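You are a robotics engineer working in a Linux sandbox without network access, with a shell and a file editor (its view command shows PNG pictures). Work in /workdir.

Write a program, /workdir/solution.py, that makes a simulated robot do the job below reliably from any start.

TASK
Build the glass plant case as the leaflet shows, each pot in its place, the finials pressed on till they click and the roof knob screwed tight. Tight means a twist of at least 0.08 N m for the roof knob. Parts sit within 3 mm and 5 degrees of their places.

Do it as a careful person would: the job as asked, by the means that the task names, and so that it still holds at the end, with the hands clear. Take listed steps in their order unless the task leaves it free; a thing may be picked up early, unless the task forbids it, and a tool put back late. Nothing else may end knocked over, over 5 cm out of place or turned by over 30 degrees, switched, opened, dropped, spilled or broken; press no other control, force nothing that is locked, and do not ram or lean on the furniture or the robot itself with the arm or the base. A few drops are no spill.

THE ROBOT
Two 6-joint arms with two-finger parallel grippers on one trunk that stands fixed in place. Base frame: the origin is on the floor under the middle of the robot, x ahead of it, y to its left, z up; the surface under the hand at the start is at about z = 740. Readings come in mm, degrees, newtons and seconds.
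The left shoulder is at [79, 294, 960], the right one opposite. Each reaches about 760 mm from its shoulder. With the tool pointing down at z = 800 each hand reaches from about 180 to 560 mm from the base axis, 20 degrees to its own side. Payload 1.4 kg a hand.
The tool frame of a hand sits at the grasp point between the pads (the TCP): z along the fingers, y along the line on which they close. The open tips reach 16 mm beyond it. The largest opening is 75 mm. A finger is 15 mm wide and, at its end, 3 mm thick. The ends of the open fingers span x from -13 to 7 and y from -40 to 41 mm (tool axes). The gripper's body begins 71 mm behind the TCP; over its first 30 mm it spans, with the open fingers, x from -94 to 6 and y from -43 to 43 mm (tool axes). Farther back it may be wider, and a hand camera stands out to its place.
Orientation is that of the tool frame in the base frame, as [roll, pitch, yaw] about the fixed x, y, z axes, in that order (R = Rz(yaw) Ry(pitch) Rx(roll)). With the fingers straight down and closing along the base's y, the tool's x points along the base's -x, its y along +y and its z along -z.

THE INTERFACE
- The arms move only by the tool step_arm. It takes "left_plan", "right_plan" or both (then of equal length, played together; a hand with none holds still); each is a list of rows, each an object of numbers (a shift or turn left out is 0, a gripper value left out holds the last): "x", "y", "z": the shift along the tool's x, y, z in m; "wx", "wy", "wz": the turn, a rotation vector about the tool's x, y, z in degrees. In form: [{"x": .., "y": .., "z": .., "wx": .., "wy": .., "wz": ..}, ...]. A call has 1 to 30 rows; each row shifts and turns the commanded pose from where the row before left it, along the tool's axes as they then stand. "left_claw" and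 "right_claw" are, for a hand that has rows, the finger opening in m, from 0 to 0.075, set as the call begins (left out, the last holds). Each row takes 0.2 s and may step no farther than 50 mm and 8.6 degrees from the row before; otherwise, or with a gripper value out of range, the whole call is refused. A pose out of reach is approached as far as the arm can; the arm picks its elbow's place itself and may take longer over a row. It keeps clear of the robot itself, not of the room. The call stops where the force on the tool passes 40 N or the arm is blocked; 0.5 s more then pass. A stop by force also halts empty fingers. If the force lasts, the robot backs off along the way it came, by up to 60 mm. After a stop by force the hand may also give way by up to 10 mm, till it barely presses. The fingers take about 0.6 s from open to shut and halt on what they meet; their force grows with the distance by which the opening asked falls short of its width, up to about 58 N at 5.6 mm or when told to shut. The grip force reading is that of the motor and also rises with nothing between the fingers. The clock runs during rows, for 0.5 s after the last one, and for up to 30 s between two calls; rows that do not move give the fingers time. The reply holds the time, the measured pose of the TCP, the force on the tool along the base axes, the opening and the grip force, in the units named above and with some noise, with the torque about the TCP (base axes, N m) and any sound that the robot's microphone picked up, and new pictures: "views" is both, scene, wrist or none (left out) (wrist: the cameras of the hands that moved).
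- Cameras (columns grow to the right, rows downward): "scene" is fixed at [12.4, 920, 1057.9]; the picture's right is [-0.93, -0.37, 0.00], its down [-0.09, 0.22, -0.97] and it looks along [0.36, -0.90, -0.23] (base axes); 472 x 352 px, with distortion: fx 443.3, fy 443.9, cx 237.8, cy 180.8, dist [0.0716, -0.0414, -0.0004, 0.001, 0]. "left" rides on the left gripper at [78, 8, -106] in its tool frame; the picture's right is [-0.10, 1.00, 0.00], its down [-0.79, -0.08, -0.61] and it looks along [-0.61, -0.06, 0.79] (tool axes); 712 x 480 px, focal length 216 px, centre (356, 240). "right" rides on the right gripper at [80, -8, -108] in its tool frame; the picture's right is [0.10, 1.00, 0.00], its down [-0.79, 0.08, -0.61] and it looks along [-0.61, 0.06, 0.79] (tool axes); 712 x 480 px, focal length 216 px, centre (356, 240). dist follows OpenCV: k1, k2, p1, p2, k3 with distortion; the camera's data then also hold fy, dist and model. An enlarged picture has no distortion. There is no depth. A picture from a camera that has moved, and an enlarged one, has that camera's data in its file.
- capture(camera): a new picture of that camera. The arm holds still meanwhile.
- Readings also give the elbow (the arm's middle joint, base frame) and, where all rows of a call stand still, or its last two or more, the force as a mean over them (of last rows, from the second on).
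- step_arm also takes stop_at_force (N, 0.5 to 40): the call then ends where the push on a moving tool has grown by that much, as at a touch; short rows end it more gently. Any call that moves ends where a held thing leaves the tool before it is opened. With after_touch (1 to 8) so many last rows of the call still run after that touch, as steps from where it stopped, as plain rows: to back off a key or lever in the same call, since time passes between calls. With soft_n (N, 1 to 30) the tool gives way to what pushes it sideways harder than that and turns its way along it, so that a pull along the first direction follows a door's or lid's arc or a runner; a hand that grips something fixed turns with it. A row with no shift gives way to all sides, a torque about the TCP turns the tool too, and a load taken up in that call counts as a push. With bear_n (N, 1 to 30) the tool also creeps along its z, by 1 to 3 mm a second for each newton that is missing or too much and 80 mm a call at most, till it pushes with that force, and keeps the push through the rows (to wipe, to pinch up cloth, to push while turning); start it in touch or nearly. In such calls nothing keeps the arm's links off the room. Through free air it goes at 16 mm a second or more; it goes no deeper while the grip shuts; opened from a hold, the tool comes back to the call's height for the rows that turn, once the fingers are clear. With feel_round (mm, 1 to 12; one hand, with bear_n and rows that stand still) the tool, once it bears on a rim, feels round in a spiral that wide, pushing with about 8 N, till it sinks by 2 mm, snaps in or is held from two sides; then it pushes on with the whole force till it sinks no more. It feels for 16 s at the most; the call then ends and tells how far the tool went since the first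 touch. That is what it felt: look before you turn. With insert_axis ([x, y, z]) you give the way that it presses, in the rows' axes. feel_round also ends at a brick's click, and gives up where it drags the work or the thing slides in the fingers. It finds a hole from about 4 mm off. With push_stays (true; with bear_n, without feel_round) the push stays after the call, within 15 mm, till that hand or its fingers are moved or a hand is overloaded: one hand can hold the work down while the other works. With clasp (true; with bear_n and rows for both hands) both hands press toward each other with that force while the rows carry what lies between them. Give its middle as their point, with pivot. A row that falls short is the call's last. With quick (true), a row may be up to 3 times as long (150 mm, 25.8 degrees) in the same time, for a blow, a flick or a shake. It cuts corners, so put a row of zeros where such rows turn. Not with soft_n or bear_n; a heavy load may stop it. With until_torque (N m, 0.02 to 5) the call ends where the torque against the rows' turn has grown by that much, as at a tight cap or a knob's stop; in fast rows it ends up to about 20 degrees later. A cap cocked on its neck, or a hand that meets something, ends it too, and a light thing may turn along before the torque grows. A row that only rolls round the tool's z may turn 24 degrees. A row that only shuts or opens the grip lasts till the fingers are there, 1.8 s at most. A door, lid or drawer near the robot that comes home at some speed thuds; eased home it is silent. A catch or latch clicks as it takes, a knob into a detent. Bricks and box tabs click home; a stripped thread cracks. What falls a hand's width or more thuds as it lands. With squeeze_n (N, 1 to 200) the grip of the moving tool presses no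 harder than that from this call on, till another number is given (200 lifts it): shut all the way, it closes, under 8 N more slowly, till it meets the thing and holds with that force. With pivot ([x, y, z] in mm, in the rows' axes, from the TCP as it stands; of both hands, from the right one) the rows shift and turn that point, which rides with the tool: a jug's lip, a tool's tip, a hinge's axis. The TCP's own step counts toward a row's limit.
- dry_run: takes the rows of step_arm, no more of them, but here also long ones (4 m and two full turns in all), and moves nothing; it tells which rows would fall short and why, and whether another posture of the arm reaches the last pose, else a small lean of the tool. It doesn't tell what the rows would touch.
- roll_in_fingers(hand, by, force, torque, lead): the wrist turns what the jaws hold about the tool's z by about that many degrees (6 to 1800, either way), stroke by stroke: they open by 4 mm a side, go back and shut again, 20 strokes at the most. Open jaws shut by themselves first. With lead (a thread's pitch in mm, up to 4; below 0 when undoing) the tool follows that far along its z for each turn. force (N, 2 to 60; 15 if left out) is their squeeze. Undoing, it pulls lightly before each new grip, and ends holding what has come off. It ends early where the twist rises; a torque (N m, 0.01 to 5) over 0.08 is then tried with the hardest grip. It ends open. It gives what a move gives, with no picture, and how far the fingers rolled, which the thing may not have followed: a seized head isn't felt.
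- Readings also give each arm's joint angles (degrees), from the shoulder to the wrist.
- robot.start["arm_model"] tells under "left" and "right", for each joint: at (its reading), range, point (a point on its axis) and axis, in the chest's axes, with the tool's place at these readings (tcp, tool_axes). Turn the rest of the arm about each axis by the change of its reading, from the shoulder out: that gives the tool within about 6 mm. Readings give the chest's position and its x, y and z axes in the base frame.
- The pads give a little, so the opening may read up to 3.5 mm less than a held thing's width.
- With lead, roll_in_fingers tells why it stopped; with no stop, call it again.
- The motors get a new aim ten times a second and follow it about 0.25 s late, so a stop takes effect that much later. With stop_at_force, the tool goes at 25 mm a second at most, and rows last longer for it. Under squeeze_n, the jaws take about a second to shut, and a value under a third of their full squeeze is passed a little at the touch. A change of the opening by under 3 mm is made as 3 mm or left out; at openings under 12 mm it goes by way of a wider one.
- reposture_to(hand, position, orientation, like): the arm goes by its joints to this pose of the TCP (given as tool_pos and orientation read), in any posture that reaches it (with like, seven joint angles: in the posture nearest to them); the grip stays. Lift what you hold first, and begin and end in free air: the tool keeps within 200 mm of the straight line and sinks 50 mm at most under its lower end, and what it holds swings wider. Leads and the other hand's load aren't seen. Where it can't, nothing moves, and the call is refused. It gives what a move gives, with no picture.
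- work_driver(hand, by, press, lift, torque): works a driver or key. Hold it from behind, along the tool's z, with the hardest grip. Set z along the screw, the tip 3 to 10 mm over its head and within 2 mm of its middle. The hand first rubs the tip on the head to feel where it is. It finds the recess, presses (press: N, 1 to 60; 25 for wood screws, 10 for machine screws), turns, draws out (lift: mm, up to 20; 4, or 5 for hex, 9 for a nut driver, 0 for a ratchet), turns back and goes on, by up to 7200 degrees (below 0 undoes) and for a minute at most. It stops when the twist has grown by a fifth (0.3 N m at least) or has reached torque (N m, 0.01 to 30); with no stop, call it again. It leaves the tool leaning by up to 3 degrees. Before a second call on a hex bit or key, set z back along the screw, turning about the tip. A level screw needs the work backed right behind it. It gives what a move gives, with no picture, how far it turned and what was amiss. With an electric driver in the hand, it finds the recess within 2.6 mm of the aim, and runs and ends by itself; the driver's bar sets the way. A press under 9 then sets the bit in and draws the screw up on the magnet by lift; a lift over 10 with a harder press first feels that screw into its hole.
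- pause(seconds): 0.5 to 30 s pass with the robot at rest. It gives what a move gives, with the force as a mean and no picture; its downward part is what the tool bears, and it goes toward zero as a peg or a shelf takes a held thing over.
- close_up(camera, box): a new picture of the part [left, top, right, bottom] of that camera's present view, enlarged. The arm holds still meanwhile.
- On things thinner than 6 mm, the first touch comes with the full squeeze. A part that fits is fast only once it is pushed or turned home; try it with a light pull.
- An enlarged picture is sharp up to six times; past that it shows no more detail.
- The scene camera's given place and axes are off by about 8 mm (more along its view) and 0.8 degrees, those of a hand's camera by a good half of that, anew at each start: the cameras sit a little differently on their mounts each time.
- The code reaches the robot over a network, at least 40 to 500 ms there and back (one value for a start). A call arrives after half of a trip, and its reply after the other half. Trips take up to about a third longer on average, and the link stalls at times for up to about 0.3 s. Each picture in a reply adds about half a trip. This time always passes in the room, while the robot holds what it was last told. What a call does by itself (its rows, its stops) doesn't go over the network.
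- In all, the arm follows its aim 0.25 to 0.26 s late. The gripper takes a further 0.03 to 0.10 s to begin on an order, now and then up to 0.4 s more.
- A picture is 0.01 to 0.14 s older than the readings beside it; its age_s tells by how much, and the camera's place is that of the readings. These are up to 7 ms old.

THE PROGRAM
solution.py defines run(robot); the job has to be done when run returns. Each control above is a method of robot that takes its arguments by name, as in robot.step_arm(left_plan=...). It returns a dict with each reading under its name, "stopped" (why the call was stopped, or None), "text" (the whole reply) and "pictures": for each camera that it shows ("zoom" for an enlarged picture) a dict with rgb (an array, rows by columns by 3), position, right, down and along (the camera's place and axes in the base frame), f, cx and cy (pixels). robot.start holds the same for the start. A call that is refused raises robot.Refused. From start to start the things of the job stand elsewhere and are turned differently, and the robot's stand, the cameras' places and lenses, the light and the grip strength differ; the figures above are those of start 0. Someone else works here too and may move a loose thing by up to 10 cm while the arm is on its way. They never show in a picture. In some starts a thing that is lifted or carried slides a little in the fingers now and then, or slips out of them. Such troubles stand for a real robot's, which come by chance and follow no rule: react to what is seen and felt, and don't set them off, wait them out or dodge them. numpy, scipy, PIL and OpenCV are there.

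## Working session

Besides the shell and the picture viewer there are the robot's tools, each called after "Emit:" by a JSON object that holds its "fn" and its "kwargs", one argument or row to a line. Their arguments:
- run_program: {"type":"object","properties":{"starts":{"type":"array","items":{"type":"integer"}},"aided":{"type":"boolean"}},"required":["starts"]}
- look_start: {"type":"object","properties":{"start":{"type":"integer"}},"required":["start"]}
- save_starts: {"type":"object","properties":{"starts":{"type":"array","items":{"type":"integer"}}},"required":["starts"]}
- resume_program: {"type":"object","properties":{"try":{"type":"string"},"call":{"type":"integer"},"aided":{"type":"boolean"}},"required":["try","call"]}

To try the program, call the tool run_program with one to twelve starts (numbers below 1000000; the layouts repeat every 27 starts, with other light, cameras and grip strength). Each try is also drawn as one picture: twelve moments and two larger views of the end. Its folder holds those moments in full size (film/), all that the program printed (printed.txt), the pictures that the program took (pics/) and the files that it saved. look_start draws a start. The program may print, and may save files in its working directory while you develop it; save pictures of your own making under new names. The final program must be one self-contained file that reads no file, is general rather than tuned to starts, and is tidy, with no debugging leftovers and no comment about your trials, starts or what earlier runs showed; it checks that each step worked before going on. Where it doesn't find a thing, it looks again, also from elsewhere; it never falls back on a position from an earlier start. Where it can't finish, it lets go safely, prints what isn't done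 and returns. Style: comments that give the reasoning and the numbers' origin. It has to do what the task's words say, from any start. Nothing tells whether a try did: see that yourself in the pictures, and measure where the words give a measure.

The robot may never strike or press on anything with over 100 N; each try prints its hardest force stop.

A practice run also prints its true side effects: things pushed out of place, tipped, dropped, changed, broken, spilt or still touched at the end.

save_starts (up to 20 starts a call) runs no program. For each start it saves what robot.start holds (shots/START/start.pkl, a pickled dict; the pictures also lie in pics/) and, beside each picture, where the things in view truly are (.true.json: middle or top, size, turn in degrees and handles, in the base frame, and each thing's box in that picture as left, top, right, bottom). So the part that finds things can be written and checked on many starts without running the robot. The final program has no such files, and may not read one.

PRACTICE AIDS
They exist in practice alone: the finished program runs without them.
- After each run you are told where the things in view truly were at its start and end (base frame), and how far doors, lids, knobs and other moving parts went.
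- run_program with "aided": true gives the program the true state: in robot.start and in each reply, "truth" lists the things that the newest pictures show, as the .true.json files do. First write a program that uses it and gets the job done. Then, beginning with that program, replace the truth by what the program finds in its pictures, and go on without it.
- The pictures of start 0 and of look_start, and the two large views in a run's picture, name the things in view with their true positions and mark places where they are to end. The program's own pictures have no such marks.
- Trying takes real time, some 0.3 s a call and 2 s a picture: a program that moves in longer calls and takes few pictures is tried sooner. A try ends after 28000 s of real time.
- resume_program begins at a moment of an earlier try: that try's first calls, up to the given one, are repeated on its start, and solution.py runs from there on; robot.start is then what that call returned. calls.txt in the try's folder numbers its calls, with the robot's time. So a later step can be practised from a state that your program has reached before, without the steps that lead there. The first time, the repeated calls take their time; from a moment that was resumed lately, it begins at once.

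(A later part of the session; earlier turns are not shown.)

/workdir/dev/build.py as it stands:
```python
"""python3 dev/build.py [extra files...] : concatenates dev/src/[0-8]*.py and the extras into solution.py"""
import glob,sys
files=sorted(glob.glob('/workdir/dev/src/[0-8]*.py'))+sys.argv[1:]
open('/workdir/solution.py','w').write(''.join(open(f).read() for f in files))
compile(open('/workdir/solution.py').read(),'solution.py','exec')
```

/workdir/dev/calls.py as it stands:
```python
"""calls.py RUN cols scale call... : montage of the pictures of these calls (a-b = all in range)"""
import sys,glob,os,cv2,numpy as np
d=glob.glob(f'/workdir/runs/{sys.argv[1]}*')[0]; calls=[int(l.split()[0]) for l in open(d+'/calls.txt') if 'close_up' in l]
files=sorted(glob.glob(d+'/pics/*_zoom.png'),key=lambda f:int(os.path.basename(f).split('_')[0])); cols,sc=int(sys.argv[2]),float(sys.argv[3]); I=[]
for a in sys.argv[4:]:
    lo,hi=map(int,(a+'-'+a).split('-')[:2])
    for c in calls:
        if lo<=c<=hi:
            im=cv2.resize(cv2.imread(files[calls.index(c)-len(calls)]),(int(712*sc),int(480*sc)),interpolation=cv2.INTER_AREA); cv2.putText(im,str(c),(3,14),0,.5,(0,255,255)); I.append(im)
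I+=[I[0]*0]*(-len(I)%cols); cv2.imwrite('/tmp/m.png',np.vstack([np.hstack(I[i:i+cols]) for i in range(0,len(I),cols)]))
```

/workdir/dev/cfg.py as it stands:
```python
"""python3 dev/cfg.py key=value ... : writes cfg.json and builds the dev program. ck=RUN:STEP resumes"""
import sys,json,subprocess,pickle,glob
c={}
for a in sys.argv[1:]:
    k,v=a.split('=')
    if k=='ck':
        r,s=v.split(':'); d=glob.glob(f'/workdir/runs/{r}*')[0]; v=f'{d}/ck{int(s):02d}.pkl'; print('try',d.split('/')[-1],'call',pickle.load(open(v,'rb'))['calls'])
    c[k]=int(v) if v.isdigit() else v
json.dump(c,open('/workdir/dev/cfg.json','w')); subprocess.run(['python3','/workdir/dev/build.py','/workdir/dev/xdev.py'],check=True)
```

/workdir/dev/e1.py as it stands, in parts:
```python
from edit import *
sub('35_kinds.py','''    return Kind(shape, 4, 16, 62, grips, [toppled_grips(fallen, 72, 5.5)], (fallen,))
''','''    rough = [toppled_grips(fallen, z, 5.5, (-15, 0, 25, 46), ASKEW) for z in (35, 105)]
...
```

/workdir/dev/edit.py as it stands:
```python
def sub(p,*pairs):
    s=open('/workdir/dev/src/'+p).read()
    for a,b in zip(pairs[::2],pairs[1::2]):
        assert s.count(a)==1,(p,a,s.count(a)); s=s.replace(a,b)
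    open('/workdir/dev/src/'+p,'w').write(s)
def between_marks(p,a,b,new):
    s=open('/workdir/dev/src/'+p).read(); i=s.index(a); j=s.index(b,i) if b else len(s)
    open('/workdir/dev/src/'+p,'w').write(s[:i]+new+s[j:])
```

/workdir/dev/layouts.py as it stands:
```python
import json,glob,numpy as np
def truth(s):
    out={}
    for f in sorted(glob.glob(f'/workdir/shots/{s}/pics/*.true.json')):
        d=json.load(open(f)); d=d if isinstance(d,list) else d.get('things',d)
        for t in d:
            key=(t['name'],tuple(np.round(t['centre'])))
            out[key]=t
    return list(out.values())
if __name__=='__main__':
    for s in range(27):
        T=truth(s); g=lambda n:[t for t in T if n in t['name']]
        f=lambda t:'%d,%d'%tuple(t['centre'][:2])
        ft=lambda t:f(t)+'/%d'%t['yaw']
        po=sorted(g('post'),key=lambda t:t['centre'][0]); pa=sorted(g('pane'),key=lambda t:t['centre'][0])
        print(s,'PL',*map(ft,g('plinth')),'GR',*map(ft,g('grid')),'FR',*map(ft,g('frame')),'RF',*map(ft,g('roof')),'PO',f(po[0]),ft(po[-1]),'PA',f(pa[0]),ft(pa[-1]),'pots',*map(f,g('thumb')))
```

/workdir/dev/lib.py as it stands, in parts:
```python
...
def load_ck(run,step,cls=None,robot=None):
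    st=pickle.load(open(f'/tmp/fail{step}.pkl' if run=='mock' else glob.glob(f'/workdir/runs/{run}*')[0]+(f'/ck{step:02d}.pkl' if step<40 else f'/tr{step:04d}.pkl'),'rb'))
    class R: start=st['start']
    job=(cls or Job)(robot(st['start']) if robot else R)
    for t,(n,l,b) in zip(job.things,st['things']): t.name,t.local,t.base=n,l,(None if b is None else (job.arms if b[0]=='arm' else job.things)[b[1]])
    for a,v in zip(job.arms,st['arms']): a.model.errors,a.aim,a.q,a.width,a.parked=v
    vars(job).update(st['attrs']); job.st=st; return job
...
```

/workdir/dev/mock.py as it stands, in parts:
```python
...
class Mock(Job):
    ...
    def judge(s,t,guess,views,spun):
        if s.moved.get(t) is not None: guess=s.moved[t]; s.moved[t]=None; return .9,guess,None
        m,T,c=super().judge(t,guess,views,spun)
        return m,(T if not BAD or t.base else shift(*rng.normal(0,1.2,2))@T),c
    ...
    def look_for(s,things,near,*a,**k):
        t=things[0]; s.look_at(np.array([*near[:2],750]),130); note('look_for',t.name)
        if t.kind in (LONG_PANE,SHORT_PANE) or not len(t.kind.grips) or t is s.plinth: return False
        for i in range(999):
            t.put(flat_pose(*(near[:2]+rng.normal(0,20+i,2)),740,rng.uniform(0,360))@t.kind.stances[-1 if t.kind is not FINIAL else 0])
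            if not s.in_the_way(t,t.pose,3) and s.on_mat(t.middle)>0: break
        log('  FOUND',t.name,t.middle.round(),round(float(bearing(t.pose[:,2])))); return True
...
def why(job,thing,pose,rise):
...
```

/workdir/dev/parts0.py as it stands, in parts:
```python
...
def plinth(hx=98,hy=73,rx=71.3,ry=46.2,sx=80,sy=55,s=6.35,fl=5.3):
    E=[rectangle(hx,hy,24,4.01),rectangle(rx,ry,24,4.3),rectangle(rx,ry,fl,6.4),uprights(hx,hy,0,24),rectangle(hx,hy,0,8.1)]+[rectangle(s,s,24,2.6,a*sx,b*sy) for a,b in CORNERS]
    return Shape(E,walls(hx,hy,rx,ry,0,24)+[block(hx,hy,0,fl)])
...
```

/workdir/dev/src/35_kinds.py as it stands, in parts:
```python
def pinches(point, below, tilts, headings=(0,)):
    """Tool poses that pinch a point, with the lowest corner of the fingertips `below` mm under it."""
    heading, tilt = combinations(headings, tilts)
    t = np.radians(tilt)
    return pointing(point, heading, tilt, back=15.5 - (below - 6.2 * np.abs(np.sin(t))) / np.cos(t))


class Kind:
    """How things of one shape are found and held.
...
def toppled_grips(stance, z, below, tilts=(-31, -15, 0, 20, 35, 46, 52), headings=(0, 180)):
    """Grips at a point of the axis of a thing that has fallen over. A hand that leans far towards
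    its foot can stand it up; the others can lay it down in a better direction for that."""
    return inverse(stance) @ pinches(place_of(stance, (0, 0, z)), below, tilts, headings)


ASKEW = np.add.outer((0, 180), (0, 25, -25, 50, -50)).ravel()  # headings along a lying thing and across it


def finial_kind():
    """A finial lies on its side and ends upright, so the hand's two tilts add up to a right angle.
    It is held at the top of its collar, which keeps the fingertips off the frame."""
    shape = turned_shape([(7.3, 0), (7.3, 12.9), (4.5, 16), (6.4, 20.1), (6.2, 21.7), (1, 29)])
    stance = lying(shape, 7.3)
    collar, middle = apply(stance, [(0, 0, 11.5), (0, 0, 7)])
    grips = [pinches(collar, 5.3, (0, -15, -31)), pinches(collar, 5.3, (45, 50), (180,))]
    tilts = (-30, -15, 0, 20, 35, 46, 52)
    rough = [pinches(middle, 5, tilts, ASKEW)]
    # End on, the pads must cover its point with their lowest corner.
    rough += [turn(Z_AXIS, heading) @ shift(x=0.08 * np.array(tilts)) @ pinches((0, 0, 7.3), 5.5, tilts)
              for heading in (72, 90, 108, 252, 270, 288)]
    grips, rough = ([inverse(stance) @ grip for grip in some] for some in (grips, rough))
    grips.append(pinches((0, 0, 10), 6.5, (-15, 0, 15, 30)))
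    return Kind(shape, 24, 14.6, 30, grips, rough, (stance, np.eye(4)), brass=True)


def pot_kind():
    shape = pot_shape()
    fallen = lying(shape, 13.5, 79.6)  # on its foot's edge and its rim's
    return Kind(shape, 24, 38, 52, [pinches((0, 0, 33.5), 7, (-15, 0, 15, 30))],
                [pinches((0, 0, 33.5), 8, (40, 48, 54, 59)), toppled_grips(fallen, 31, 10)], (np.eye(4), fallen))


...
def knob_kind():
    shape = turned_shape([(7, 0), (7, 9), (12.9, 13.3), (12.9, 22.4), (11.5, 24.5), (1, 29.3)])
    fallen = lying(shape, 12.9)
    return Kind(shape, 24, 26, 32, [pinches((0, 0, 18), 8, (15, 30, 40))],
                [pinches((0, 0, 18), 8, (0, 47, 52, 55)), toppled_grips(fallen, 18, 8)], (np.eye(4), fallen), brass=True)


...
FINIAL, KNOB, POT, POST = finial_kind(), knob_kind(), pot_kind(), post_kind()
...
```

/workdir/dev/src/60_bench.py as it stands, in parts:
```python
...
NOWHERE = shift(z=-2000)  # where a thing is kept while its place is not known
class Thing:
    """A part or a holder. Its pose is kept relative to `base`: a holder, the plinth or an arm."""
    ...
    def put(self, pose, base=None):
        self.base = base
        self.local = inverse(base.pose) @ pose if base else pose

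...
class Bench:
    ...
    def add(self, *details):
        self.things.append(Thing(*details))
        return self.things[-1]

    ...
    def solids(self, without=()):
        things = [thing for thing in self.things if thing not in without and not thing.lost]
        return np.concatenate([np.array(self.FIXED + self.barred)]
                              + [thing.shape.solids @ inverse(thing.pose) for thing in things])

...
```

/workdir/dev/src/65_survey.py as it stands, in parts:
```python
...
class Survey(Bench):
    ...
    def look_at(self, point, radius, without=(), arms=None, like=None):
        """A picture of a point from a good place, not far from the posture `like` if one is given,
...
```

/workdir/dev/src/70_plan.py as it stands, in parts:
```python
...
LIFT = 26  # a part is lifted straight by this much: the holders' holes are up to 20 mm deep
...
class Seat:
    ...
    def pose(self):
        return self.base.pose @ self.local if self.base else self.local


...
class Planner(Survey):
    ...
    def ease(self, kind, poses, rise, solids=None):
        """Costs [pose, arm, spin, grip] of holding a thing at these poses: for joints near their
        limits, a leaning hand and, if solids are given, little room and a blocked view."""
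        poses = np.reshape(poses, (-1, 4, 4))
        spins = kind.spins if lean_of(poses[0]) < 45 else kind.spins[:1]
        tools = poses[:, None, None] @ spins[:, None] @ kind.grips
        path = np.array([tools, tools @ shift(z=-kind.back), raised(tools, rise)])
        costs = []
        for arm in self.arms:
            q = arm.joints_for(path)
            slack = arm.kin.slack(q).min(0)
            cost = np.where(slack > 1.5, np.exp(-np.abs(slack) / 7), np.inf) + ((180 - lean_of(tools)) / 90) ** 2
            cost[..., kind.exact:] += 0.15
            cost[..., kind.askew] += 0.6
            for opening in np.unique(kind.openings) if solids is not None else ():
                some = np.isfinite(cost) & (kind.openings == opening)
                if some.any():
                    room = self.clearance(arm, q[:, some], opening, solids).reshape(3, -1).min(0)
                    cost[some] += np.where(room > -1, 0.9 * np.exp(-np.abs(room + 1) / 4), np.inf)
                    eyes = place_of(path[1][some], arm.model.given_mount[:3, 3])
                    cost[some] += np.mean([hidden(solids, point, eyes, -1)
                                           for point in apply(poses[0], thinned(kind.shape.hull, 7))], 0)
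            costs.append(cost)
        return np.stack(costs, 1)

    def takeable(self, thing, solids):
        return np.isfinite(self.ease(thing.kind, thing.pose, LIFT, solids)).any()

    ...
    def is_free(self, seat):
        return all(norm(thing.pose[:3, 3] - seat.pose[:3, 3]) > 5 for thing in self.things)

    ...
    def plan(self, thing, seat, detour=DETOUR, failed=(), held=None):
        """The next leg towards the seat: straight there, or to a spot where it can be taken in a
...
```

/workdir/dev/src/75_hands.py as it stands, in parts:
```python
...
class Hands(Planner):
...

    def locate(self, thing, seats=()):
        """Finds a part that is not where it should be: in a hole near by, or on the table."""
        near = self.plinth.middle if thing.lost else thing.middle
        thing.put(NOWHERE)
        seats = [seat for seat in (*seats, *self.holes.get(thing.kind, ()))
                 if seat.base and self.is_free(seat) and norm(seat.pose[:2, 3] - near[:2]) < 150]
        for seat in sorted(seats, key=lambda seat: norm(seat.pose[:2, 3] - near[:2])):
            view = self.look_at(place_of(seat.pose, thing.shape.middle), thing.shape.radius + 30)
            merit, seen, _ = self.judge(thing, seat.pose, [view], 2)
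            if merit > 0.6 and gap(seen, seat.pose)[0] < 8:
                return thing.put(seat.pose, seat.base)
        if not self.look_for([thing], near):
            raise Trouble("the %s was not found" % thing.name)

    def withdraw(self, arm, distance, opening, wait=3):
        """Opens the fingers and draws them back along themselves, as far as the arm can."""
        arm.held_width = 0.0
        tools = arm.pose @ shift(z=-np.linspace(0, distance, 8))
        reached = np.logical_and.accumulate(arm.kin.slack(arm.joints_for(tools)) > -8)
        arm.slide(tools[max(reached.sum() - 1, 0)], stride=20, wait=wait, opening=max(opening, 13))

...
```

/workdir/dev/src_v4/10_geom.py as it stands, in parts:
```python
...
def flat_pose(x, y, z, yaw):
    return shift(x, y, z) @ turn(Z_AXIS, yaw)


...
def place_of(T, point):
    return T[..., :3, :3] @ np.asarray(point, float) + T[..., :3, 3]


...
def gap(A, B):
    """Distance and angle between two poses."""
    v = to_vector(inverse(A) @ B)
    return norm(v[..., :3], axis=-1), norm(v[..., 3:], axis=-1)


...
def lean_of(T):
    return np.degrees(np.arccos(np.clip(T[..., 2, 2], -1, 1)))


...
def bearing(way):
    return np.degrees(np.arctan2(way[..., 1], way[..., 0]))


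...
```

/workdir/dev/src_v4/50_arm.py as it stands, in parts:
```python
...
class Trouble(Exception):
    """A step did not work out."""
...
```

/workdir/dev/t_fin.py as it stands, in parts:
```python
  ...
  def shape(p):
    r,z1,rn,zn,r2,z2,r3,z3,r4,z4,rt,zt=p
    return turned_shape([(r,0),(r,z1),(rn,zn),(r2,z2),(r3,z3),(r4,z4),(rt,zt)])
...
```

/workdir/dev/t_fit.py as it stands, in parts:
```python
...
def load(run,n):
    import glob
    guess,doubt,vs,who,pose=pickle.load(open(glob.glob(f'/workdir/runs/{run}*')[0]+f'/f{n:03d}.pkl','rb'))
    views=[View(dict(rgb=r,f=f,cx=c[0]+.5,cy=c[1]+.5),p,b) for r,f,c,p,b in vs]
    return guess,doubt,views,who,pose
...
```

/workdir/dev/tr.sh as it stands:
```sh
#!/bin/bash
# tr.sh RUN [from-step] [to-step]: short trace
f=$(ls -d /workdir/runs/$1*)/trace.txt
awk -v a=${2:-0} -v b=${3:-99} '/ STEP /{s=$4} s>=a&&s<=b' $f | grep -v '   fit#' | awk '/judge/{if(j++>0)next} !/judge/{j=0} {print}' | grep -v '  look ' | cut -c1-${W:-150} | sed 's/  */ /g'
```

View /tmp/m.png

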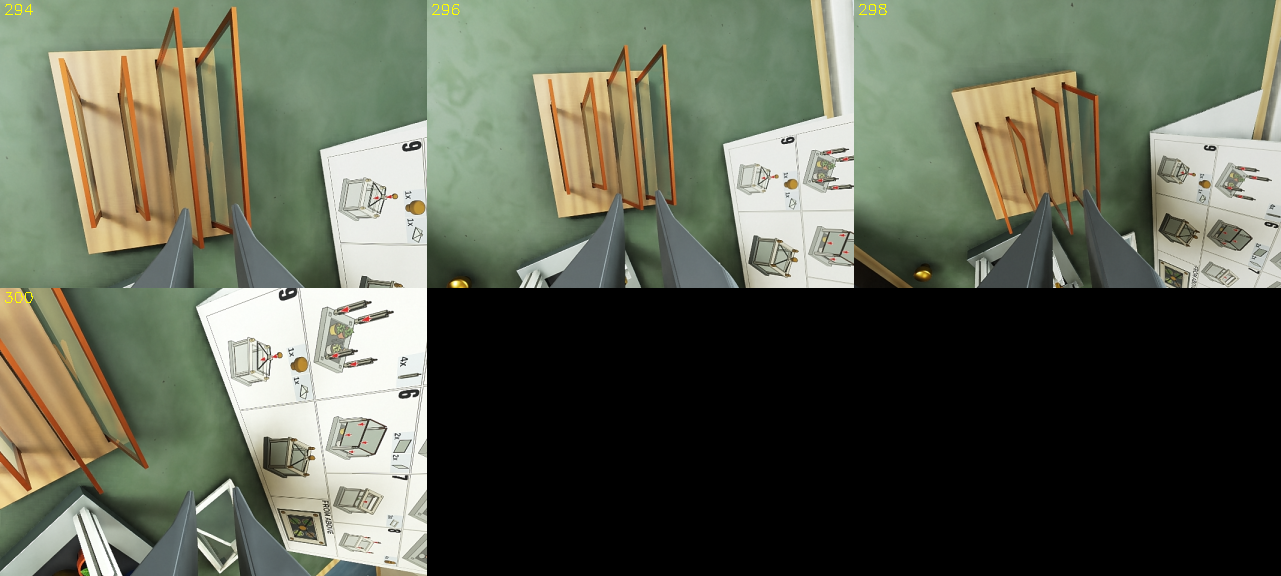

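```bash
cd /workdir/dev; python3 - <<'E'
from edit import *
between_marks('75_hands.py', "    def locate(self", "    def withdraw(", '''    def locate(self, thing, seats=()):
        """Finds a part that is not where it should be: in a hole near by, or on the table."""
        near = self.plinth.middle if thing.lost else thing.middle
        thing.put(NOWHERE)
        seats = [seat for seat in (*seats, *self.holes.get(thing.kind, ()))
                 if seat.base and self.is_free(seat) and norm(seat.pose[:2, 3] - near[:2]) < 150]
        pane = thing.kind in self.grooves  # lying flat it is too wide for the fingers
        self.eyes = []
        for seat in sorted(seats, key=lambda seat: norm(seat.pose[:2, 3] - near[:2])) * (3 if pane else 1):
            view = self.look_at(place_of(seat.pose, thing.shape.middle), thing.shape.radius + 30)
            merit, seen, _ = self.judge(thing, seat.pose, [view], 2)
            if merit > 0.6 and gap(seen, seat.pose)[0] < (15 if pane else 8):  # a pane leans in its slot
                self.eyes = []
                return thing.put(seat.pose, seat.base)
            self.eyes.append(view.eye)
        if pane or not self.look_for([thing], near):
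            raise Trouble("the %s was not found" % thing.name)

''')
E
cd /workdir; python3 dev/cfg.py ck=041:12 halt=22 drop=pane,frame,finial,roof,knob; cat /tmp/ma.txt | cut -c1-200
```

```text
try 041_start43 call 278
0 OK | sim 1088 pics 123 cpu 34 site [340.  36.] -1 rack 0 drags plin | fin8 gri1 pot4 pos4 pan4 fra1 roo1 kno1
1 OK | sim 1096 pics 126 cpu 36 site [360.  84.] 95 rack 0 drags plin pane pane | kno2 pot5 fin5 gri1 pos4 pan4 fra1 roo1
2 OK | sim 1139 pics 131 cpu 30 site [441. 203.] 90 rack 0 drags pane pane | fra2 gri1 pot4 kno2 pos5 pan4 fin6 roo1
      12:drag hits plinth ; 15:drag hits plinth
3 OK | sim 1020 pics 118 cpu 23 site [329.  -7.] 88 rack 0 drags | gri1 pot4 pos4 pan4 fra1 fin~1 fin7 roo1 kno1
4 OK | sim 1273 pics 145 cpu 45 site [360. 108.] 177 rack 0 drags plin fram pane pane | kno2 pot5 gri1 roo3 fra3 fin6 pos4 pan4
5 OK | sim 1128 pics 129 cpu 41 site [360. 132.] 89 rack 0 drags plin pane pane | fra2 pot5 gri1 pos4 kno2 pan4 fin5 roo1
6 OK | sim 1124 pics 125 cpu 39 site [400.  36.] -161 rack 0 drags plin | fra2 pot5 gri1 pos4 pan4 fin7 roo1 kno1
7 OK | sim 1113 pics 128 cpu 35 site [380.  36.] -170 rack 0 drags plin pane pane | kno2 gri1 pot4 pos4 pan4 fra1 fin7 roo1
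8 OK | sim 1038 pics 120 cpu 26 site [340. -36.] 4 rack 0 drags plin | gri2 pot4 pos4 pan4 fra1 fin6 roo1 kno1
9 OK | sim 1141 pics 130 cpu 30 site [380.  12.] 90 rack 0 drags plin pane pane | pot6 gri1 pos4 pan4 fra1 fin5 roo2 kno1
10 OK | sim 1051 pics 116 cpu 25 site [347.  96.] 173 rack 0 drags | gri1 pot4 pos4 pan4 fra1 fin7 roo1 kno1
11 OK | sim 1017 pics 113 cpu 28 site [296.  67.] 119 rack 0 drags | pot5 gri1 pos4 pan4 fra1 fin5 roo1 kno1
12 OK | sim 1161 pics 134 cpu 30 site [420.  84.] 109 rack 0 drags plin pane pane | gri1 pot4 kno2 pos4 pan4 fra1 fin7 roo2
13 OK | sim 1142 pics 129 cpu 32 site [380.  84.] -2 rack 0 drags plin pane pane | pot5 gri1 pos4 pan4 fra1 fin6 roo1 kno2
14 OK | sim 1107 pics 121 cpu 29 site [380.  84.] 96 rack 0 drags plin pane pane | gri1 pot4 fin6 pos4 pan4 fra1 roo1 kno1
15 OK | sim 1143 pics 133 cpu 23 site [ 418. -110.] 84 rack 0 drags pane pane pane pane | gri1 pot5 pos4 pan4 fra1 fin6 fin~1 roo1 kno1
/workdir/dev/src/50_arm.py:90: UserWarning: Gimbal lock detected. Setting third angle to zero since it is not possible to uniquely determine all angles.
  return self.play(rows, **options)
16 OK | sim 1076 pics 123 cpu 27 site [365. -16.] -89 rack 0 drags pane pane | gri1 pot4 kno2 pos4 pan4 fra1 fin6 roo1
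17 OK | sim 1032 pics 115 cpu 29 site [360.  42.] -101 rack 0 drags | gri1 pot4 kno2 pos4 pan4 fra1 fin6 roo1
18 OK | sim 1126 pics 125 cpu 33 site [380.  84.] -1 rack 0 drags plin | pot5 gri1 pos4 pan4 fra1 fin8 roo1 kno1
19 OK | sim 1111 pics 128 cpu 35 site [320.  60.] 81 rack 0 drags plin pane pane | gri1 pot4 pos4 pan4 fra1 fin8 roo1 kno1
20 OK | sim 1082 pics 122 cpu 32 site [340. -36.] 180 rack 0 drags plin | kno2 gri1 pot4 pos4 pan4 fra1 fin6 fin~1 roo1
21 OK | sim 1143 pics 128 cpu 30 site [420.  60.] -162 rack 0 drags plin pane pane | gri1 pot5 pos4 pan4 fra1 fin6 fin~1 roo1 kno1
22 OK | sim 1085 pics 119 cpu 29 site [378. 136.] -93 rack 0 drags | gri1 pot4 kno2 pos4 pan4 fra1 fin7 roo1
23 OK | sim 1069 pics 121 cpu 27 site [380. -12.] 86 rack 0 drags plin | gri1 pot4 pos4 pan4 fra1 fin7 roo1 kno1
```

Emit:
{"fn": "resume_program", "kwargs": {
  "try": "041_start43",
  "call": 278
}}

```text
start 43: the program ran to its end; ended at 1020 s after 357 calls; force stops 0; side effects: none; picture: runs/042_start43/film.png
truly, at the start (base frame, mm): case plinth middle [365.0, -16.0, 752.0], turned -89.0 degrees; pot grid middle [243.0, 233.0, 758.0], turned 50.0 degrees; orange thumb pot middle [466.0, 451.0, 773.0], turned 154.0 degrees; blue thumb pot middle [337.0, 400.0, 773.0], turned 71.0 degrees; yellow thumb pot middle [421.0, 382.0, 773.0], turned -56.0 degrees; white thumb pot middle [212.0, 429.0, 773.0], turned 74.0 degrees; corner post middle [276.0, -426.0, 819.0], turned -76.0 degrees; corner post middle [321.0, -415.0, 819.0], turned -76.0 degrees; corner post middle [365.0, -404.0, 819.0], turned -76.0 degrees; corner post middle [410.0, -393.0, 819.0], turned -76.0 degrees; short pane middle [363.0, 202.0, 799.0], turned -95.0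 degrees; short pane middle [399.0, 199.0, 799.0], turned -95.0 degrees; long pane middle [435.0, 196.0, 799.0], turned -95.0 degrees; long pane middle [471.0, 193.0, 799.0], turned -95.0 degrees; top frame middle [271.0, -243.0, 745.0], turned -90.0 degrees; glazed roof middle [526.0, -112.0, 775.0], turned 87.0 degrees
truly, at the end (base frame, mm): case plinth middle [365.0, -16.0, 752.0], turned -89.0 degrees; pot grid middle [366.0, -16.0, 764.0], turned 92.0 degrees; orange thumb pot middle [387.0, 21.0, 779.0], turned -154.0 degrees; blue thumb pot middle [389.0, -51.0, 779.0], turned 78.0 degrees; yellow thumb pot middle [343.0, 18.0, 779.0], turned -48.0 degrees; white thumb pot middle [344.0, -53.0, 779.0], turned -84.0 degrees; corner post middle [418.0, 65.0, 821.0], turned 2.0 degrees; corner post middle [308.0, 62.0, 821.0], turned 1.0 degrees; corner post middle [422.0, -95.0, 821.0], turned -89.0 degrees; corner post middle [312.0, -98.0, 821.0], turned -89.0 degrees; short pane middle [364.0, 64.0, 818.0], turned 2.0 degrees; short pane middle [368.0, -96.0, 818.0], turned 2.0 degrees; long pane middle [310.0, -18.0, 818.0], turned -88.0 degrees; long pane middle [420.0, -14.0, 818.0], turned -88.0 degrees; top frame middle [365.0, -16.0, 879.0], turned -89.0 degrees; glazed roof middle [365.0, -16.0, 912.0], turned 92.0 degrees
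step 23 the knob call 635 Traceback (most recent call last):
  File "solution.py", line 2624, in run
    step()
    ~~~~^^
  File "solution.py", line 2469, in fit_knob
    self.carry(self.knob, seat)
    ~~~~~~~~~~^^^^^^^^^^^^^^^^^
  File "solution.py", line 2337, in carry
    self.fetch(thing, seat, detour, failed)
    ~~~~~~~~~~^^^^^^^^^^^^^^^^^^^^^^^^^^^^^
  File "solution.py", line 2300, in fetch
    leg = self.plan(thing, seat, detour, failed)
  File "solution.py", line 2572, in g
    try: r=f(self,*a,**k)
           ~^^^^^^^^^^^^^
  File "solution.py", line 1815, in plan
    raise Trouble("no hand can carry the %s" % thing.name)
<run_path>.Trouble: no hand can carry the knob
```

```bash
cd /workdir; W=135 dev/tr.sh 042 | grep -v ' find ' | grep -v STEP | cut -c1-135; tail -22 runs/042_start43/trace.txt | cut -c1-150
```

```text
[0 432s] begin 04:27:31
[278 432s] leg pane left from [465. 211. 819.] lean 19 to [419. 1. 838.] lean 19 plinth
[281 443s] judge pane rack 0.49 [414.23 214.89 740.16] None
[281 443s] leg pane left from [503. 200. 819.] lean 19 to [419. 1. 838.] lean 19 plinth
[283 447s] judge pane rack 0.87 [449.68 207.93 740.22] None
[290 461s] DROP pane
[291 463s] TROUBLE the left hand lost its load
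[294 468s] judge pane 0.74 [508.03 192.41 745.57] None
[294 468s] leg pane left from [503. 201. 819.] lean 25 to [419. 1. 838.] lean 25 plinth
[296 471s] judge pane rack 0.86 [449.36 206.21 740.51] None
[320 546s] lowered h -1.2 lag 5.8 F [0.6 0.9 8.7]
[323 555s] leg pane left from [468. 206. 819.] lean 19 to [309. -5. 838.] lean 19 plinth
[325 559s] judge pane rack 0.87 [449.56 207.17 740.92] None
[349 623s] lowered h -0.9 lag 5.8 F [ 0.2 -0.4 10.4]
[352 630s] leg pane left from [433. 215. 819.] lean 27 to [364. -86. 838.] lean 27 plinth
[354 634s] judge pane rack 0.90 [449.55 207.07 740.96] None
[379 702s] lowered h -1.2 lag 5.4 F [-4.1 4.6 3. ]
[382 710s] leg pane left from [398. 222. 819.] lean 23 to [355. 74. 838.] lean 23 plinth
[384 715s] judge pane rack 0.91 [449.52 207.68 740.71] None
[408 784s] lowered h -0.6 lag 6.3 F [-4.8 1.6 10.8]
[411 792s] leg frame right from [ 331. -234. 757.] lean 0 to [309. -9. 891.] lean 0 plinth
[414 800s] judge frame 0.99 [ 277.56 -235.76 741.53] None
[419 811s] DROP frame
[420 812s] TROUBLE the right hand lost its load
[423 817s] judge frame 0.89 [ 279.17 -235.98 741.85] None
[423 818s] leg frame right from [ 281. -316. 757.] lean 0 to [368. -86. 891.] lean 0 plinth
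[425 822s] judge frame 0.98 [ 277.35 -235.64 742.05] None
[442 864s] lowered h -1.1 lag 4.1 F [ 3.8 2.1 11.2]
[445 872s] leg finial right from [ 227. -362. 759.] lean 15 to [418. 67. 899.] lean 75 plinth
[447 877s] judge finial 0.83 [ 216.67 -351.02 748.96] [0.51 0.36 0.12]
[453 886s] DROP finial
[454 887s] TROUBLE the right hand lost its load
[457 892s] judge finial 0.81 [ 216.42 -350.83 747.19] [0.51 0.37 0.12]
[457 894s] leg finial right from [ 225. -362. 759.] lean 15 to [418. 67. 899.] lean 75 plinth
[459 899s] judge finial 0.94 [ 216.76 -351.06 749.24] [0.51 0.37 0.11]
[473 941s] lowered h 0.3 lag 6.2 F [-2.5 -0.3 5.2]
[475 951s] leg finial left from [413. 80. 904.] lean 15 to [411. 78. 904.] lean 15 plinth
[484 975s] ! step_arm None ['heard: snap']
[486 985s] leg finial right from [ 198. -433. 758.] lean 15 to [ 400. -181. 758.] lean 15 table
[489 995s] judge finial 0.89 [ 194.61 -419.6 749.67] [0.54 0.35 0.12]
[498 1021s] lowered h 0.2 lag 5.1 F [ 0.9 -2.7 9.5]
[500 1026s] leg finial left from [ 391. -180. 757.] lean 50 to [309. 79. 907.] lean 40 plinth
[503 1036s] judge finial 0.75 [ 414.29 -176.75 748.93] [0.51 0.37 0.12]
[517 1079s] lowered h 2.8 lag 6.4 F [-0.2 0.9 4.7]
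[519 1088s] leg finial left from [302. 73. 904.] lean 15 to [303. 73. 904.] lean 15 plinth
[527 1105s] ! step_arm None ['heard: snap']
[529 1110s] leg finial right from [ 443. -243. 757.] lean 45 to [424. -92. 906.] lean 45 plinth
[532 1116s] judge finial 0.95 [ 457.19 -258.99 747.94] [0.51 0.38 0.12]
[548 1148s] lowered h 1.7 lag 4.0 F [ 0.1 -0.1 3.3]
[550 1154s] leg finial right from [421. -83. 904.] lean 15 to [421. -83. 904.] lean 15 plinth
[558 1172s] ! step_arm None ['heard: snap']
[560 1178s] leg finial right from [ 558. -231. 757.] lean 45 to [305. -84. 906.] lean 45 plinth
[562 1181s] judge finial 0.87 [ 571.87 -218.82 747.07] [0.52 0.38 0.11]
[576 1204s] lowered h 3.8 lag 4.7 F [-1.1 0.6 3.5]
[578 1211s] leg finial right from [311. -90. 904.] lean 15 to [312. -91. 904.] lean 15 plinth
[584 1223s] ! step_arm None ['heard: snap']
[586 1227s] leg roof right from [ 528. -103. 807.] lean 30 to [364. -12. 944.] lean 30 plinth
[588 1230s] judge roof 0.94 [528.57 -98.23 741.09] None
[593 1235s] DROP roof
[594 1236s] TROUBLE the right hand lost its load
[597 1240s] judge roof 0.91 [517.35 -94.53 741.5 ] None
[597 1240s] leg roof right from [517. -97. 807.] lean 15 to [364. -9. 944.] lean 15 plinth
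[599 1243s] judge roof 0.90 [517.49 -95.88 740.8 ] None
[619 1268s] lowered h -1.0 lag 4.1 F [2.8 0.6 9.9]
[622 1278s] leg knob left from [212. 96. 766.] lean 38 to [427. 347. 766.] lean 38 table
[625 1285s] judge knob 0.92 [208.59 92.35 735.36] [0.5 0.38 0.13]
[631 1292s] DROP knob
[632 1293s] TROUBLE the left hand lost its load
[635 1297s] judge knob 0.46 [222.05 73.81 738.14] [0.5 0.38 0.13]
[635 1298s] TROUBLE no hand can carry the knob
[635 1298s] TROUBLE no hand can carry the knob
[635 1298s] TROUBLE no hand can carry the knob
[635 1298s] TROUBLE no hand can carry the knob
[635 1298s] TROUBLE no hand can carry the knob
[610 1256s]    fit#52 roof(held) sh 0.68 n 344 su 1.3 d [ 0.03  1.09  0.79 -0.21 -0.11  0.08] sd [0.06 0.03 0.06 0.04 0.06 0.04]
[610 1256s]    fit#53 frame sh 0.83 n 239 su 0.6 d [ 0.23  0.11  0.79  0.15 -0.1  -0.01] sd [0.05 0.06 0.13 0.14 0.09 0.04]
[619 1268s]   lowered h -1.0 lag 4.1 F [2.8 0.6 9.9]
[622 1275s]    fit#54 roof sh 0.83 n 265 su 0.7 d [ 0.39 -0.07  0.29  0.1   0.32  0.11] sd [0.13 0.08 0.17 0.11 0.14 0.08]
[622 1275s] STEP 23 the knob
[622 1278s]  leg knob left from [212.  96. 766.] lean 38 to [427. 347. 766.] lean 38 table
[625 1285s]   look [208.  91. 755.]
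[625 1285s]     judge knob 0.92 [208.59  92.35 735.36] [0.5  0.38 0.13]
[627 1288s]    fit#55 knob sh 0.95 n 61 su 1.0 d [-0.61  1.99  0.57  0.16  0.09 -0.02] sd [0.12 0.12 0.37 0.32 0.32 1.12]
[631 1292s]   DROP knob
[632 1293s]   TROUBLE the left hand lost its load
[635 1297s]   look [208.  93. 750.]
[635 1297s]     judge knob 0.46 [222.05  73.81 738.14] [0.5  0.38 0.13]
[635 1297s]     judge knob 0.81 [214.27  84.39 751.34] [0.48 0.37 0.15]
[635 1297s]     judge knob 0.69 [214.31  84.59 751.48] [0.48 0.37 0.15]
[635 1298s]     judge knob 0.42 [227.57  61.88 753.41] [0.47 0.37 0.16]
[635 1298s]  find knob True [222.  72.]
[635 1298s]   TROUBLE no hand can carry the knob
[635 1298s]   TROUBLE no hand can carry the knob
[635 1298s]   TROUBLE no hand can carry the knob
[635 1298s]   TROUBLE no hand can carry the knob
[635 1298s]   TROUBLE no hand can carry the knob
```

View /workdir/runs/042_start43/film.png

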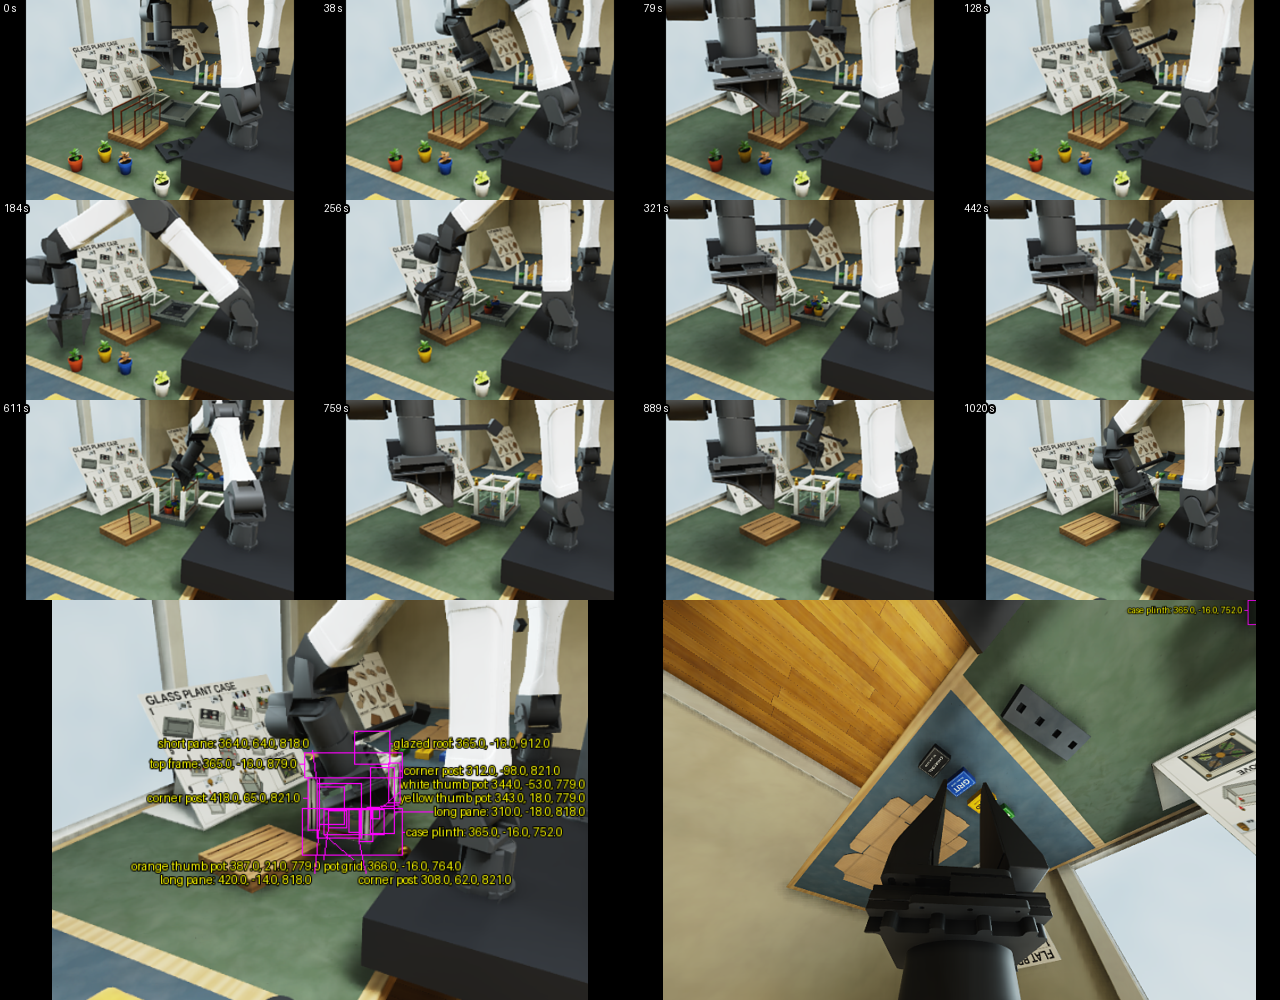

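```bash
cd /workdir/dev; cat > t1.py <<'E'
from mock import *
job=load_ck('042',635); k=job.knob; print(k.middle,bearing(k.pose[:,2]),lean_of(k.pose)); print(why(job,k,k.pose,LIFT))
E
./py t1.py; python3 calls.py 042 2 0.8 625-635; sed -n '/^def why/,/^def play/p' mock.py
```

```text
[222.25  72.1  752.9 ] -56.99758055009929 90.0
21 in reach, 0 free; r g18 sl54:-20 pane r g19 sl45:-22 pane r g20 sl39:-23 plinth
def why(job,thing,pose,rise):
    k=thing.kind; spins=k.spins if lean_of(pose)<45 else k.spins[:1]; out=[]
    for arm in job.arms:
        for g,grip in enumerate(k.grips):
            for sp in spins:
                T=pose@sp@grip; q=arm.joints_for(np.array([T,T@shift(z=-k.back),raised(T,rise)])); sl=arm.kin.slack(q).min()
                out.append((sl,arm,g,q,T))
    ok=[o for o in out if o[0]>1.5]
    if not ok: return 'no reach (best slack %.0f)'%max(o[0] for o in out)
    rooms=[job.clearance(a,q,k.openings[g],job.solids([thing])).min() for _,a,g,q,_ in ok]
    return '%d in reach, %d free; '%(len(ok),sum(r>-1 for r in rooms))+' '.join('%s g%d sl%.0f:%.0f %s'%(ok[i][1].hand[0],ok[i][2],ok[i][0],*culprit(job,ok[i][1],ok[i][3],k.openings[ok[i][2]],[thing])) for i in np.argsort(rooms)[::-1][:3])
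def state(job):
    ref=lambda b:None if b is None else ('arm',job.arms.index(b)) if b in job.arms else ('thing',job.things.index(b))
    return dict(things=[(t.name,t.local,ref(t.base)) for t in job.things],arms=[(a.model.errors,a.aim,a.q,a.width,a.parked) for a in job.arms],
        attrs={k:v for k,v in vars(job).items() if k in('mat','barred','kept_clear','coming','front','rack_home')},start=job.arms[0].robot.start,go=(job.arms.index(job.lastgo[0]),*job.lastgo[1:]))
def play(n):
```

View /tmp/m.png

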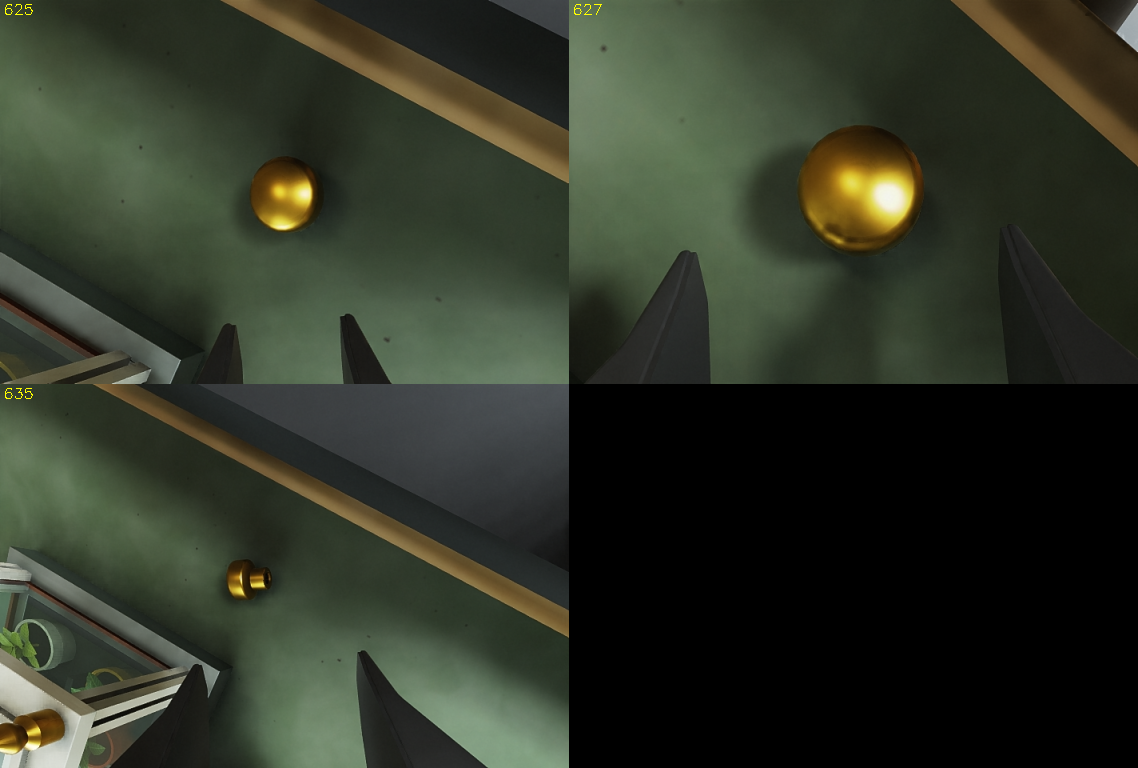

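```bash
cd /workdir/dev; python3 - <<'E'
from edit import *
sub('35_kinds.py', """ASKEW = np.add.outer((0, 180), (0, 25, -25, 50, -50)).ravel()  # headings along a lying thing and across it
""", """ASKEW = np.add.outer((0, 180), (0, 25, -25, 50, -50)).ravel()  # headings along a lying thing and askew to it
END_ON = (72, 90, 108, 252, 270, 288)
""", "              for heading in (72, 90, 108, 252, 270, 288)]", "              for heading in END_ON]",
"""    return Kind(shape, 24, 26, 32, [pinches((0, 0, 18), 8, (15, 30, 40))],
                [pinches((0, 0, 18), 8, (0, 47, 52, 55)), toppled_grips(fallen, 18, 8)], (np.eye(4), fallen), brass=True)
""", """    rough = [pinches((0, 0, 18), 8, (0, 47, 52, 55)), toppled_grips(fallen, 18, 8, headings=ASKEW),
             toppled_grips(fallen, 15, 8, headings=END_ON)]
    return Kind(shape, 24, 26, 32, [pinches((0, 0, 18), 8, (15, 30, 40))], rough, (np.eye(4), fallen), brass=True)
""", "toppled_grips(fallen, 31, 10)]", "toppled_grips(fallen, 31, 10, headings=ASKEW)]")
E
grep -n "def joints_for" -A32 src/20_kin.py | head -80
```

```text
45:    def joints_for(self, T):
46-        """Joint angles for tool poses, elbow up. Out of reach, the elbow's angle falls below
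47-        its straight value, which `slack` then reports."""
48-        shoulder, elbow, fourth, wrist = self.points[1:5]
49-        moved = T @ inverse(self.tool)
50-        centre = place_of(moved, wrist)
51-        out_x, out_y = centre[..., 0] - self.base[0], centre[..., 1] - self.base[1]
52-        heading = np.degrees(np.arctan2(out_y, out_x))
53-        R = turn(Z_AXIS, -heading) @ moved  # = Ry(pitch) Rx(side) Rz(roll)
54-        pitch = np.arctan2(R[..., 0, 2], R[..., 2, 2]) % (2 * np.pi)
55-        side = -np.degrees(np.arcsin(np.clip(R[..., 1, 2], -1, 1)))
56-        roll = np.degrees(np.arctan2(R[..., 1, 0], R[..., 1, 1]))
57-        hand_x, _, hand_z = wrist - fourth
58-        far = (np.hypot(out_x, out_y) + self.base[0] - shoulder[0]
59-               - hand_x * np.cos(pitch) - hand_z * np.sin(pitch))
60-        high = centre[..., 2] - shoulder[2] + hand_x * np.sin(pitch) - hand_z * np.cos(pitch)
61-        upper, lower = elbow - shoulder, fourth - elbow
62-        a, b = norm(upper), norm(lower)
63-        cosine = (far ** 2 + high ** 2 - a * a - b * b) / (2 * a * b)
64-        bend = np.arccos(np.clip(cosine, -1, 1))
65-        q2 = np.arctan2(far, high) - np.arctan2(b * np.sin(bend), a + b * np.cos(bend))
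66-        q3 = bend - np.arctan2(lower[0], lower[2]) - np.maximum(cosine - 1, 0)
67-        return np.stack([heading * self.axes[0, 2], np.degrees(q2), np.degrees(q3),
68-                         np.degrees(pitch - q2 - q3), self.HOME[4] + side * self.axes[4, 0],
69-                         roll * self.axes[5, 2]], -1)
70-
71-    def slack(self, q):
72-        """Degrees left to the nearest limit. The elbow is straight at 14, where the arm can no
73-        longer move outwards, so its limit is taken at 24."""
74-        low = np.maximum(self.limits[:, 0], [-180, -180, 24, -180, -180, -180])
75-        return np.minimum(q - low, self.limits[:, 1] - q).min(-1)
76-
77-    def gravity(self, q):
--
125:    def joints_for(self, T):
126-        """The joint readings at which the tool truly has the pose T."""
127-        true = self.kin.joints_for(inverse(self.foot()) @ T)
128-        return true - self.joint_errors(true - self.errors[self.OFFSET])
```

```bash
cd /workdir/dev; python3 - <<'E'
from edit import *
sub('70_plan.py', """        spins = kind.spins if lean_of(poses[0]) < 45 else kind.spins[:1]
""", """        upright = lean_of(poses[0]) < 45
        spins = kind.spins if upright else kind.spins[:1]
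""", "            cost[..., kind.askew] += 0.6\n", "            cost[..., kind.askew] += np.inf if upright else 0.6\n")
E
cat > t1.py <<'E'
from mock import *
job=load_ck('042',635); k=job.knob; print(why(job,k,k.pose,LIFT))
t=time.time(); l=job.plan(k,job.seats[KNOB]); print(time.time()-t)
A=k.pose@l.grip; B=l.seat.pose@l.spin@l.grip; print(l.arm.hand,l.choice,k.kind.askew[l.choice[2]],l.grip[2,1],A[:3,3],180-lean_of(A),B[:3,3],180-lean_of(B),lean_of(l.seat.pose))
# how many lying directions are takeable here and elsewhere
for xy in [(222,72),(230,200),(411,-308),(600,-200),(560,100)]:
    print(xy,[int(job.takeable(Thing('',KNOB,flat_pose(*xy,740,y)@KNOB.stances[1]),job.solids([k]))) for y in range(0,360,15)],job.takeable(Thing('',KNOB,flat_pose(*xy,740,0)),job.solids([k])))
E
./py t1.py
```

```text
137 in reach, 1 free; l g70 sl16:6 post r g71 sl2:-3 frame l g41 sl25:-3 fix1
11.167352676391602
left (np.int64(0), np.int64(0), np.int64(70)) True -0.766044443118978 [225.56  74.16 761.38] 30.99999999999997 [284.2  448.86 761.38] 30.99999999999997 90.0
(222, 72) [1, 1, 1, 1, 1, 1, 1, 0, 1, 1, 1, 1, 1, 1, 0, 1, 0, 1, 1, 0, 1, 1, 1, 1] True
(230, 200) [1, 1, 1, 1, 1, 1, 1, 1, 1, 1, 1, 1, 1, 1, 1, 1, 1, 1, 1, 1, 1, 1, 1, 1] True
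(411, -308) [1, 1, 1, 1, 1, 1, 1, 1, 1, 1, 1, 1, 1, 1, 1, 1, 1, 1, 1, 1, 1, 1, 1, 1] True
(600, -200) [1, 1, 1, 1, 1, 1, 1, 1, 1, 1, 1, 1, 1, 1, 1, 1, 1, 1, 1, 1, 1, 1, 1, 1] True
(560, 100) [1, 1, 1, 1, 1, 1, 1, 1, 1, 1, 1, 1, 1, 1, 1, 1, 1, 1, 1, 1, 1, 1, 1, 1] True
```

```bash
cd /workdir; python3 - <<'E'
import pickle
d='runs/042_start43/'; st=pickle.load(open(d+'tr0635.pkl','rb')); st['step']=23; pickle.dump(st,open(d+'ck30.pkl','wb'))
E
python3 dev/cfg.py ck=042:30 halt=8 keep=1; tail -2 runs/042_start43/calls.txt; head -2 runs/042_start43/calls.txt; tail -4 /tmp/ma.txt | cut -c1-200
```

```text
try 042_start43 call 635
634 1020.0 s step_arm
635 1020.2 s close_up
1 1.2 s step_arm
2 1.4 s close_up
23 OK | sim 1069 pics 121 cpu 27 site [380. -12.] 86 rack 0 drags plin | gri1 pot4 pos4 pan4 fra1 fin7 roo1 kno1
24 OK | sim 1116 pics 126 cpu 35 site [340.  36.] -83 rack 0 drags plin | gri1 pot5 pos4 pan4 fra1 fin8 roo1 kno1
25 OK | sim 1070 pics 120 cpu 27 site [387. 150.] -90 rack 0 drags | gri1 pot4 pos4 pan4 fra1 fin7 roo2 kno1
26 OK | sim 1154 pics 131 cpu 37 site [360. 108.] 85 rack 0 drags plin pane pane | kno2 pot6 gri1 pos4 pan4 fra1 fin5 fin~1 roo1
```

Emit:
{"fn": "resume_program", "kwargs": {
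  "try": "042_start43",
  "call": 635
}}

```text
start 43: the program ran to its end; ended at 1059 s after 12 calls; force stops 0; side effects: none; picture: runs/043_start43/film.png
truly, at the start (base frame, mm): case plinth middle [365.0, -16.0, 752.0], turned -89.0 degrees; pot grid middle [243.0, 233.0, 758.0], turned 50.0 degrees; orange thumb pot middle [466.0, 451.0, 773.0], turned 154.0 degrees; blue thumb pot middle [337.0, 400.0, 773.0], turned 71.0 degrees; yellow thumb pot middle [421.0, 382.0, 773.0], turned -56.0 degrees; white thumb pot middle [212.0, 429.0, 773.0], turned 74.0 degrees; corner post middle [276.0, -426.0, 819.0], turned -76.0 degrees; corner post middle [321.0, -415.0, 819.0], turned -76.0 degrees; corner post middle [365.0, -404.0, 819.0], turned -76.0 degrees; corner post middle [410.0, -393.0, 819.0], turned -76.0 degrees; short pane middle [363.0, 202.0, 799.0], turned -95.0 degrees; short pane middle [399.0, 199.0, 799.0], turned -95.0 degrees; long pane middle [435.0, 196.0, 799.0], turned -95.0 degrees; long pane middle [471.0, 193.0, 799.0], turned -95.0 degrees; top frame middle [271.0, -243.0, 745.0], turned -90.0 degrees; glazed roof middle [526.0, -112.0, 775.0], turned 87.0 degrees
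truly, at the end (base frame, mm): case plinth middle [365.0, -16.0, 752.0], turned -89.0 degrees; pot grid middle [366.0, -16.0, 764.0], turned 92.0 degrees; blue thumb pot middle [389.0, -51.0, 779.0], turned 78.0 degrees; yellow thumb pot middle [343.0, 18.0, 779.0], turned -48.0 degrees; white thumb pot middle [344.0, -53.0, 779.0], turned -84.0 degrees; corner post middle [418.0, 65.0, 821.0], turned 2.0 degrees; corner post middle [308.0, 62.0, 821.0], turned 1.0 degrees; corner post middle [312.0, -98.0, 821.0], turned -89.0 degrees; short pane middle [364.0, 64.0, 818.0], turned 2.0 degrees; short pane middle [368.0, -96.0, 818.0], turned 2.0 degrees; long pane middle [310.0, -18.0, 818.0], turned -88.0 degrees; long pane middle [420.0, -14.0, 818.0], turned -88.0 degrees; top frame middle [365.0, -16.0, 879.0], turned -89.0 degrees; glazed roof middle [365.0, -16.0, 912.0], turned 92.0 degrees; finial middle [312.0, -98.0, 899.0], turned 162.0 degrees; finial middle [422.0, -95.0, 899.0], turned -91.0 degrees
step 23 the knob call 647 Traceback (most recent call last):
  File "solution.py", line 2627, in run
    step()
    ~~~~^^
  File "solution.py", line 2472, in fit_knob
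    self.carry(self.knob, seat)
    ~~~~~~~~~~^^^^^^^^^^^^^^^^^
  File "solution.py", line 2340, in carry
    self.fetch(thing, seat, detour, failed)
    ~~~~~~~~~~^^^^^^^^^^^^^^^^^^^^^^^^^^^^^
  File "solution.py", line 2303, in fetch
    leg = self.plan(thing, seat, detour, failed)
  File "solution.py", line 2575, in g
    try: r=f(self,*a,**k)
           ~^^^^^^^^^^^^^
  File "solution.py", line 1818, in plan
    raise Trouble("no hand can carry the %s" % thing.name)
<run_path>.Trouble: no hand can carry the knob
```

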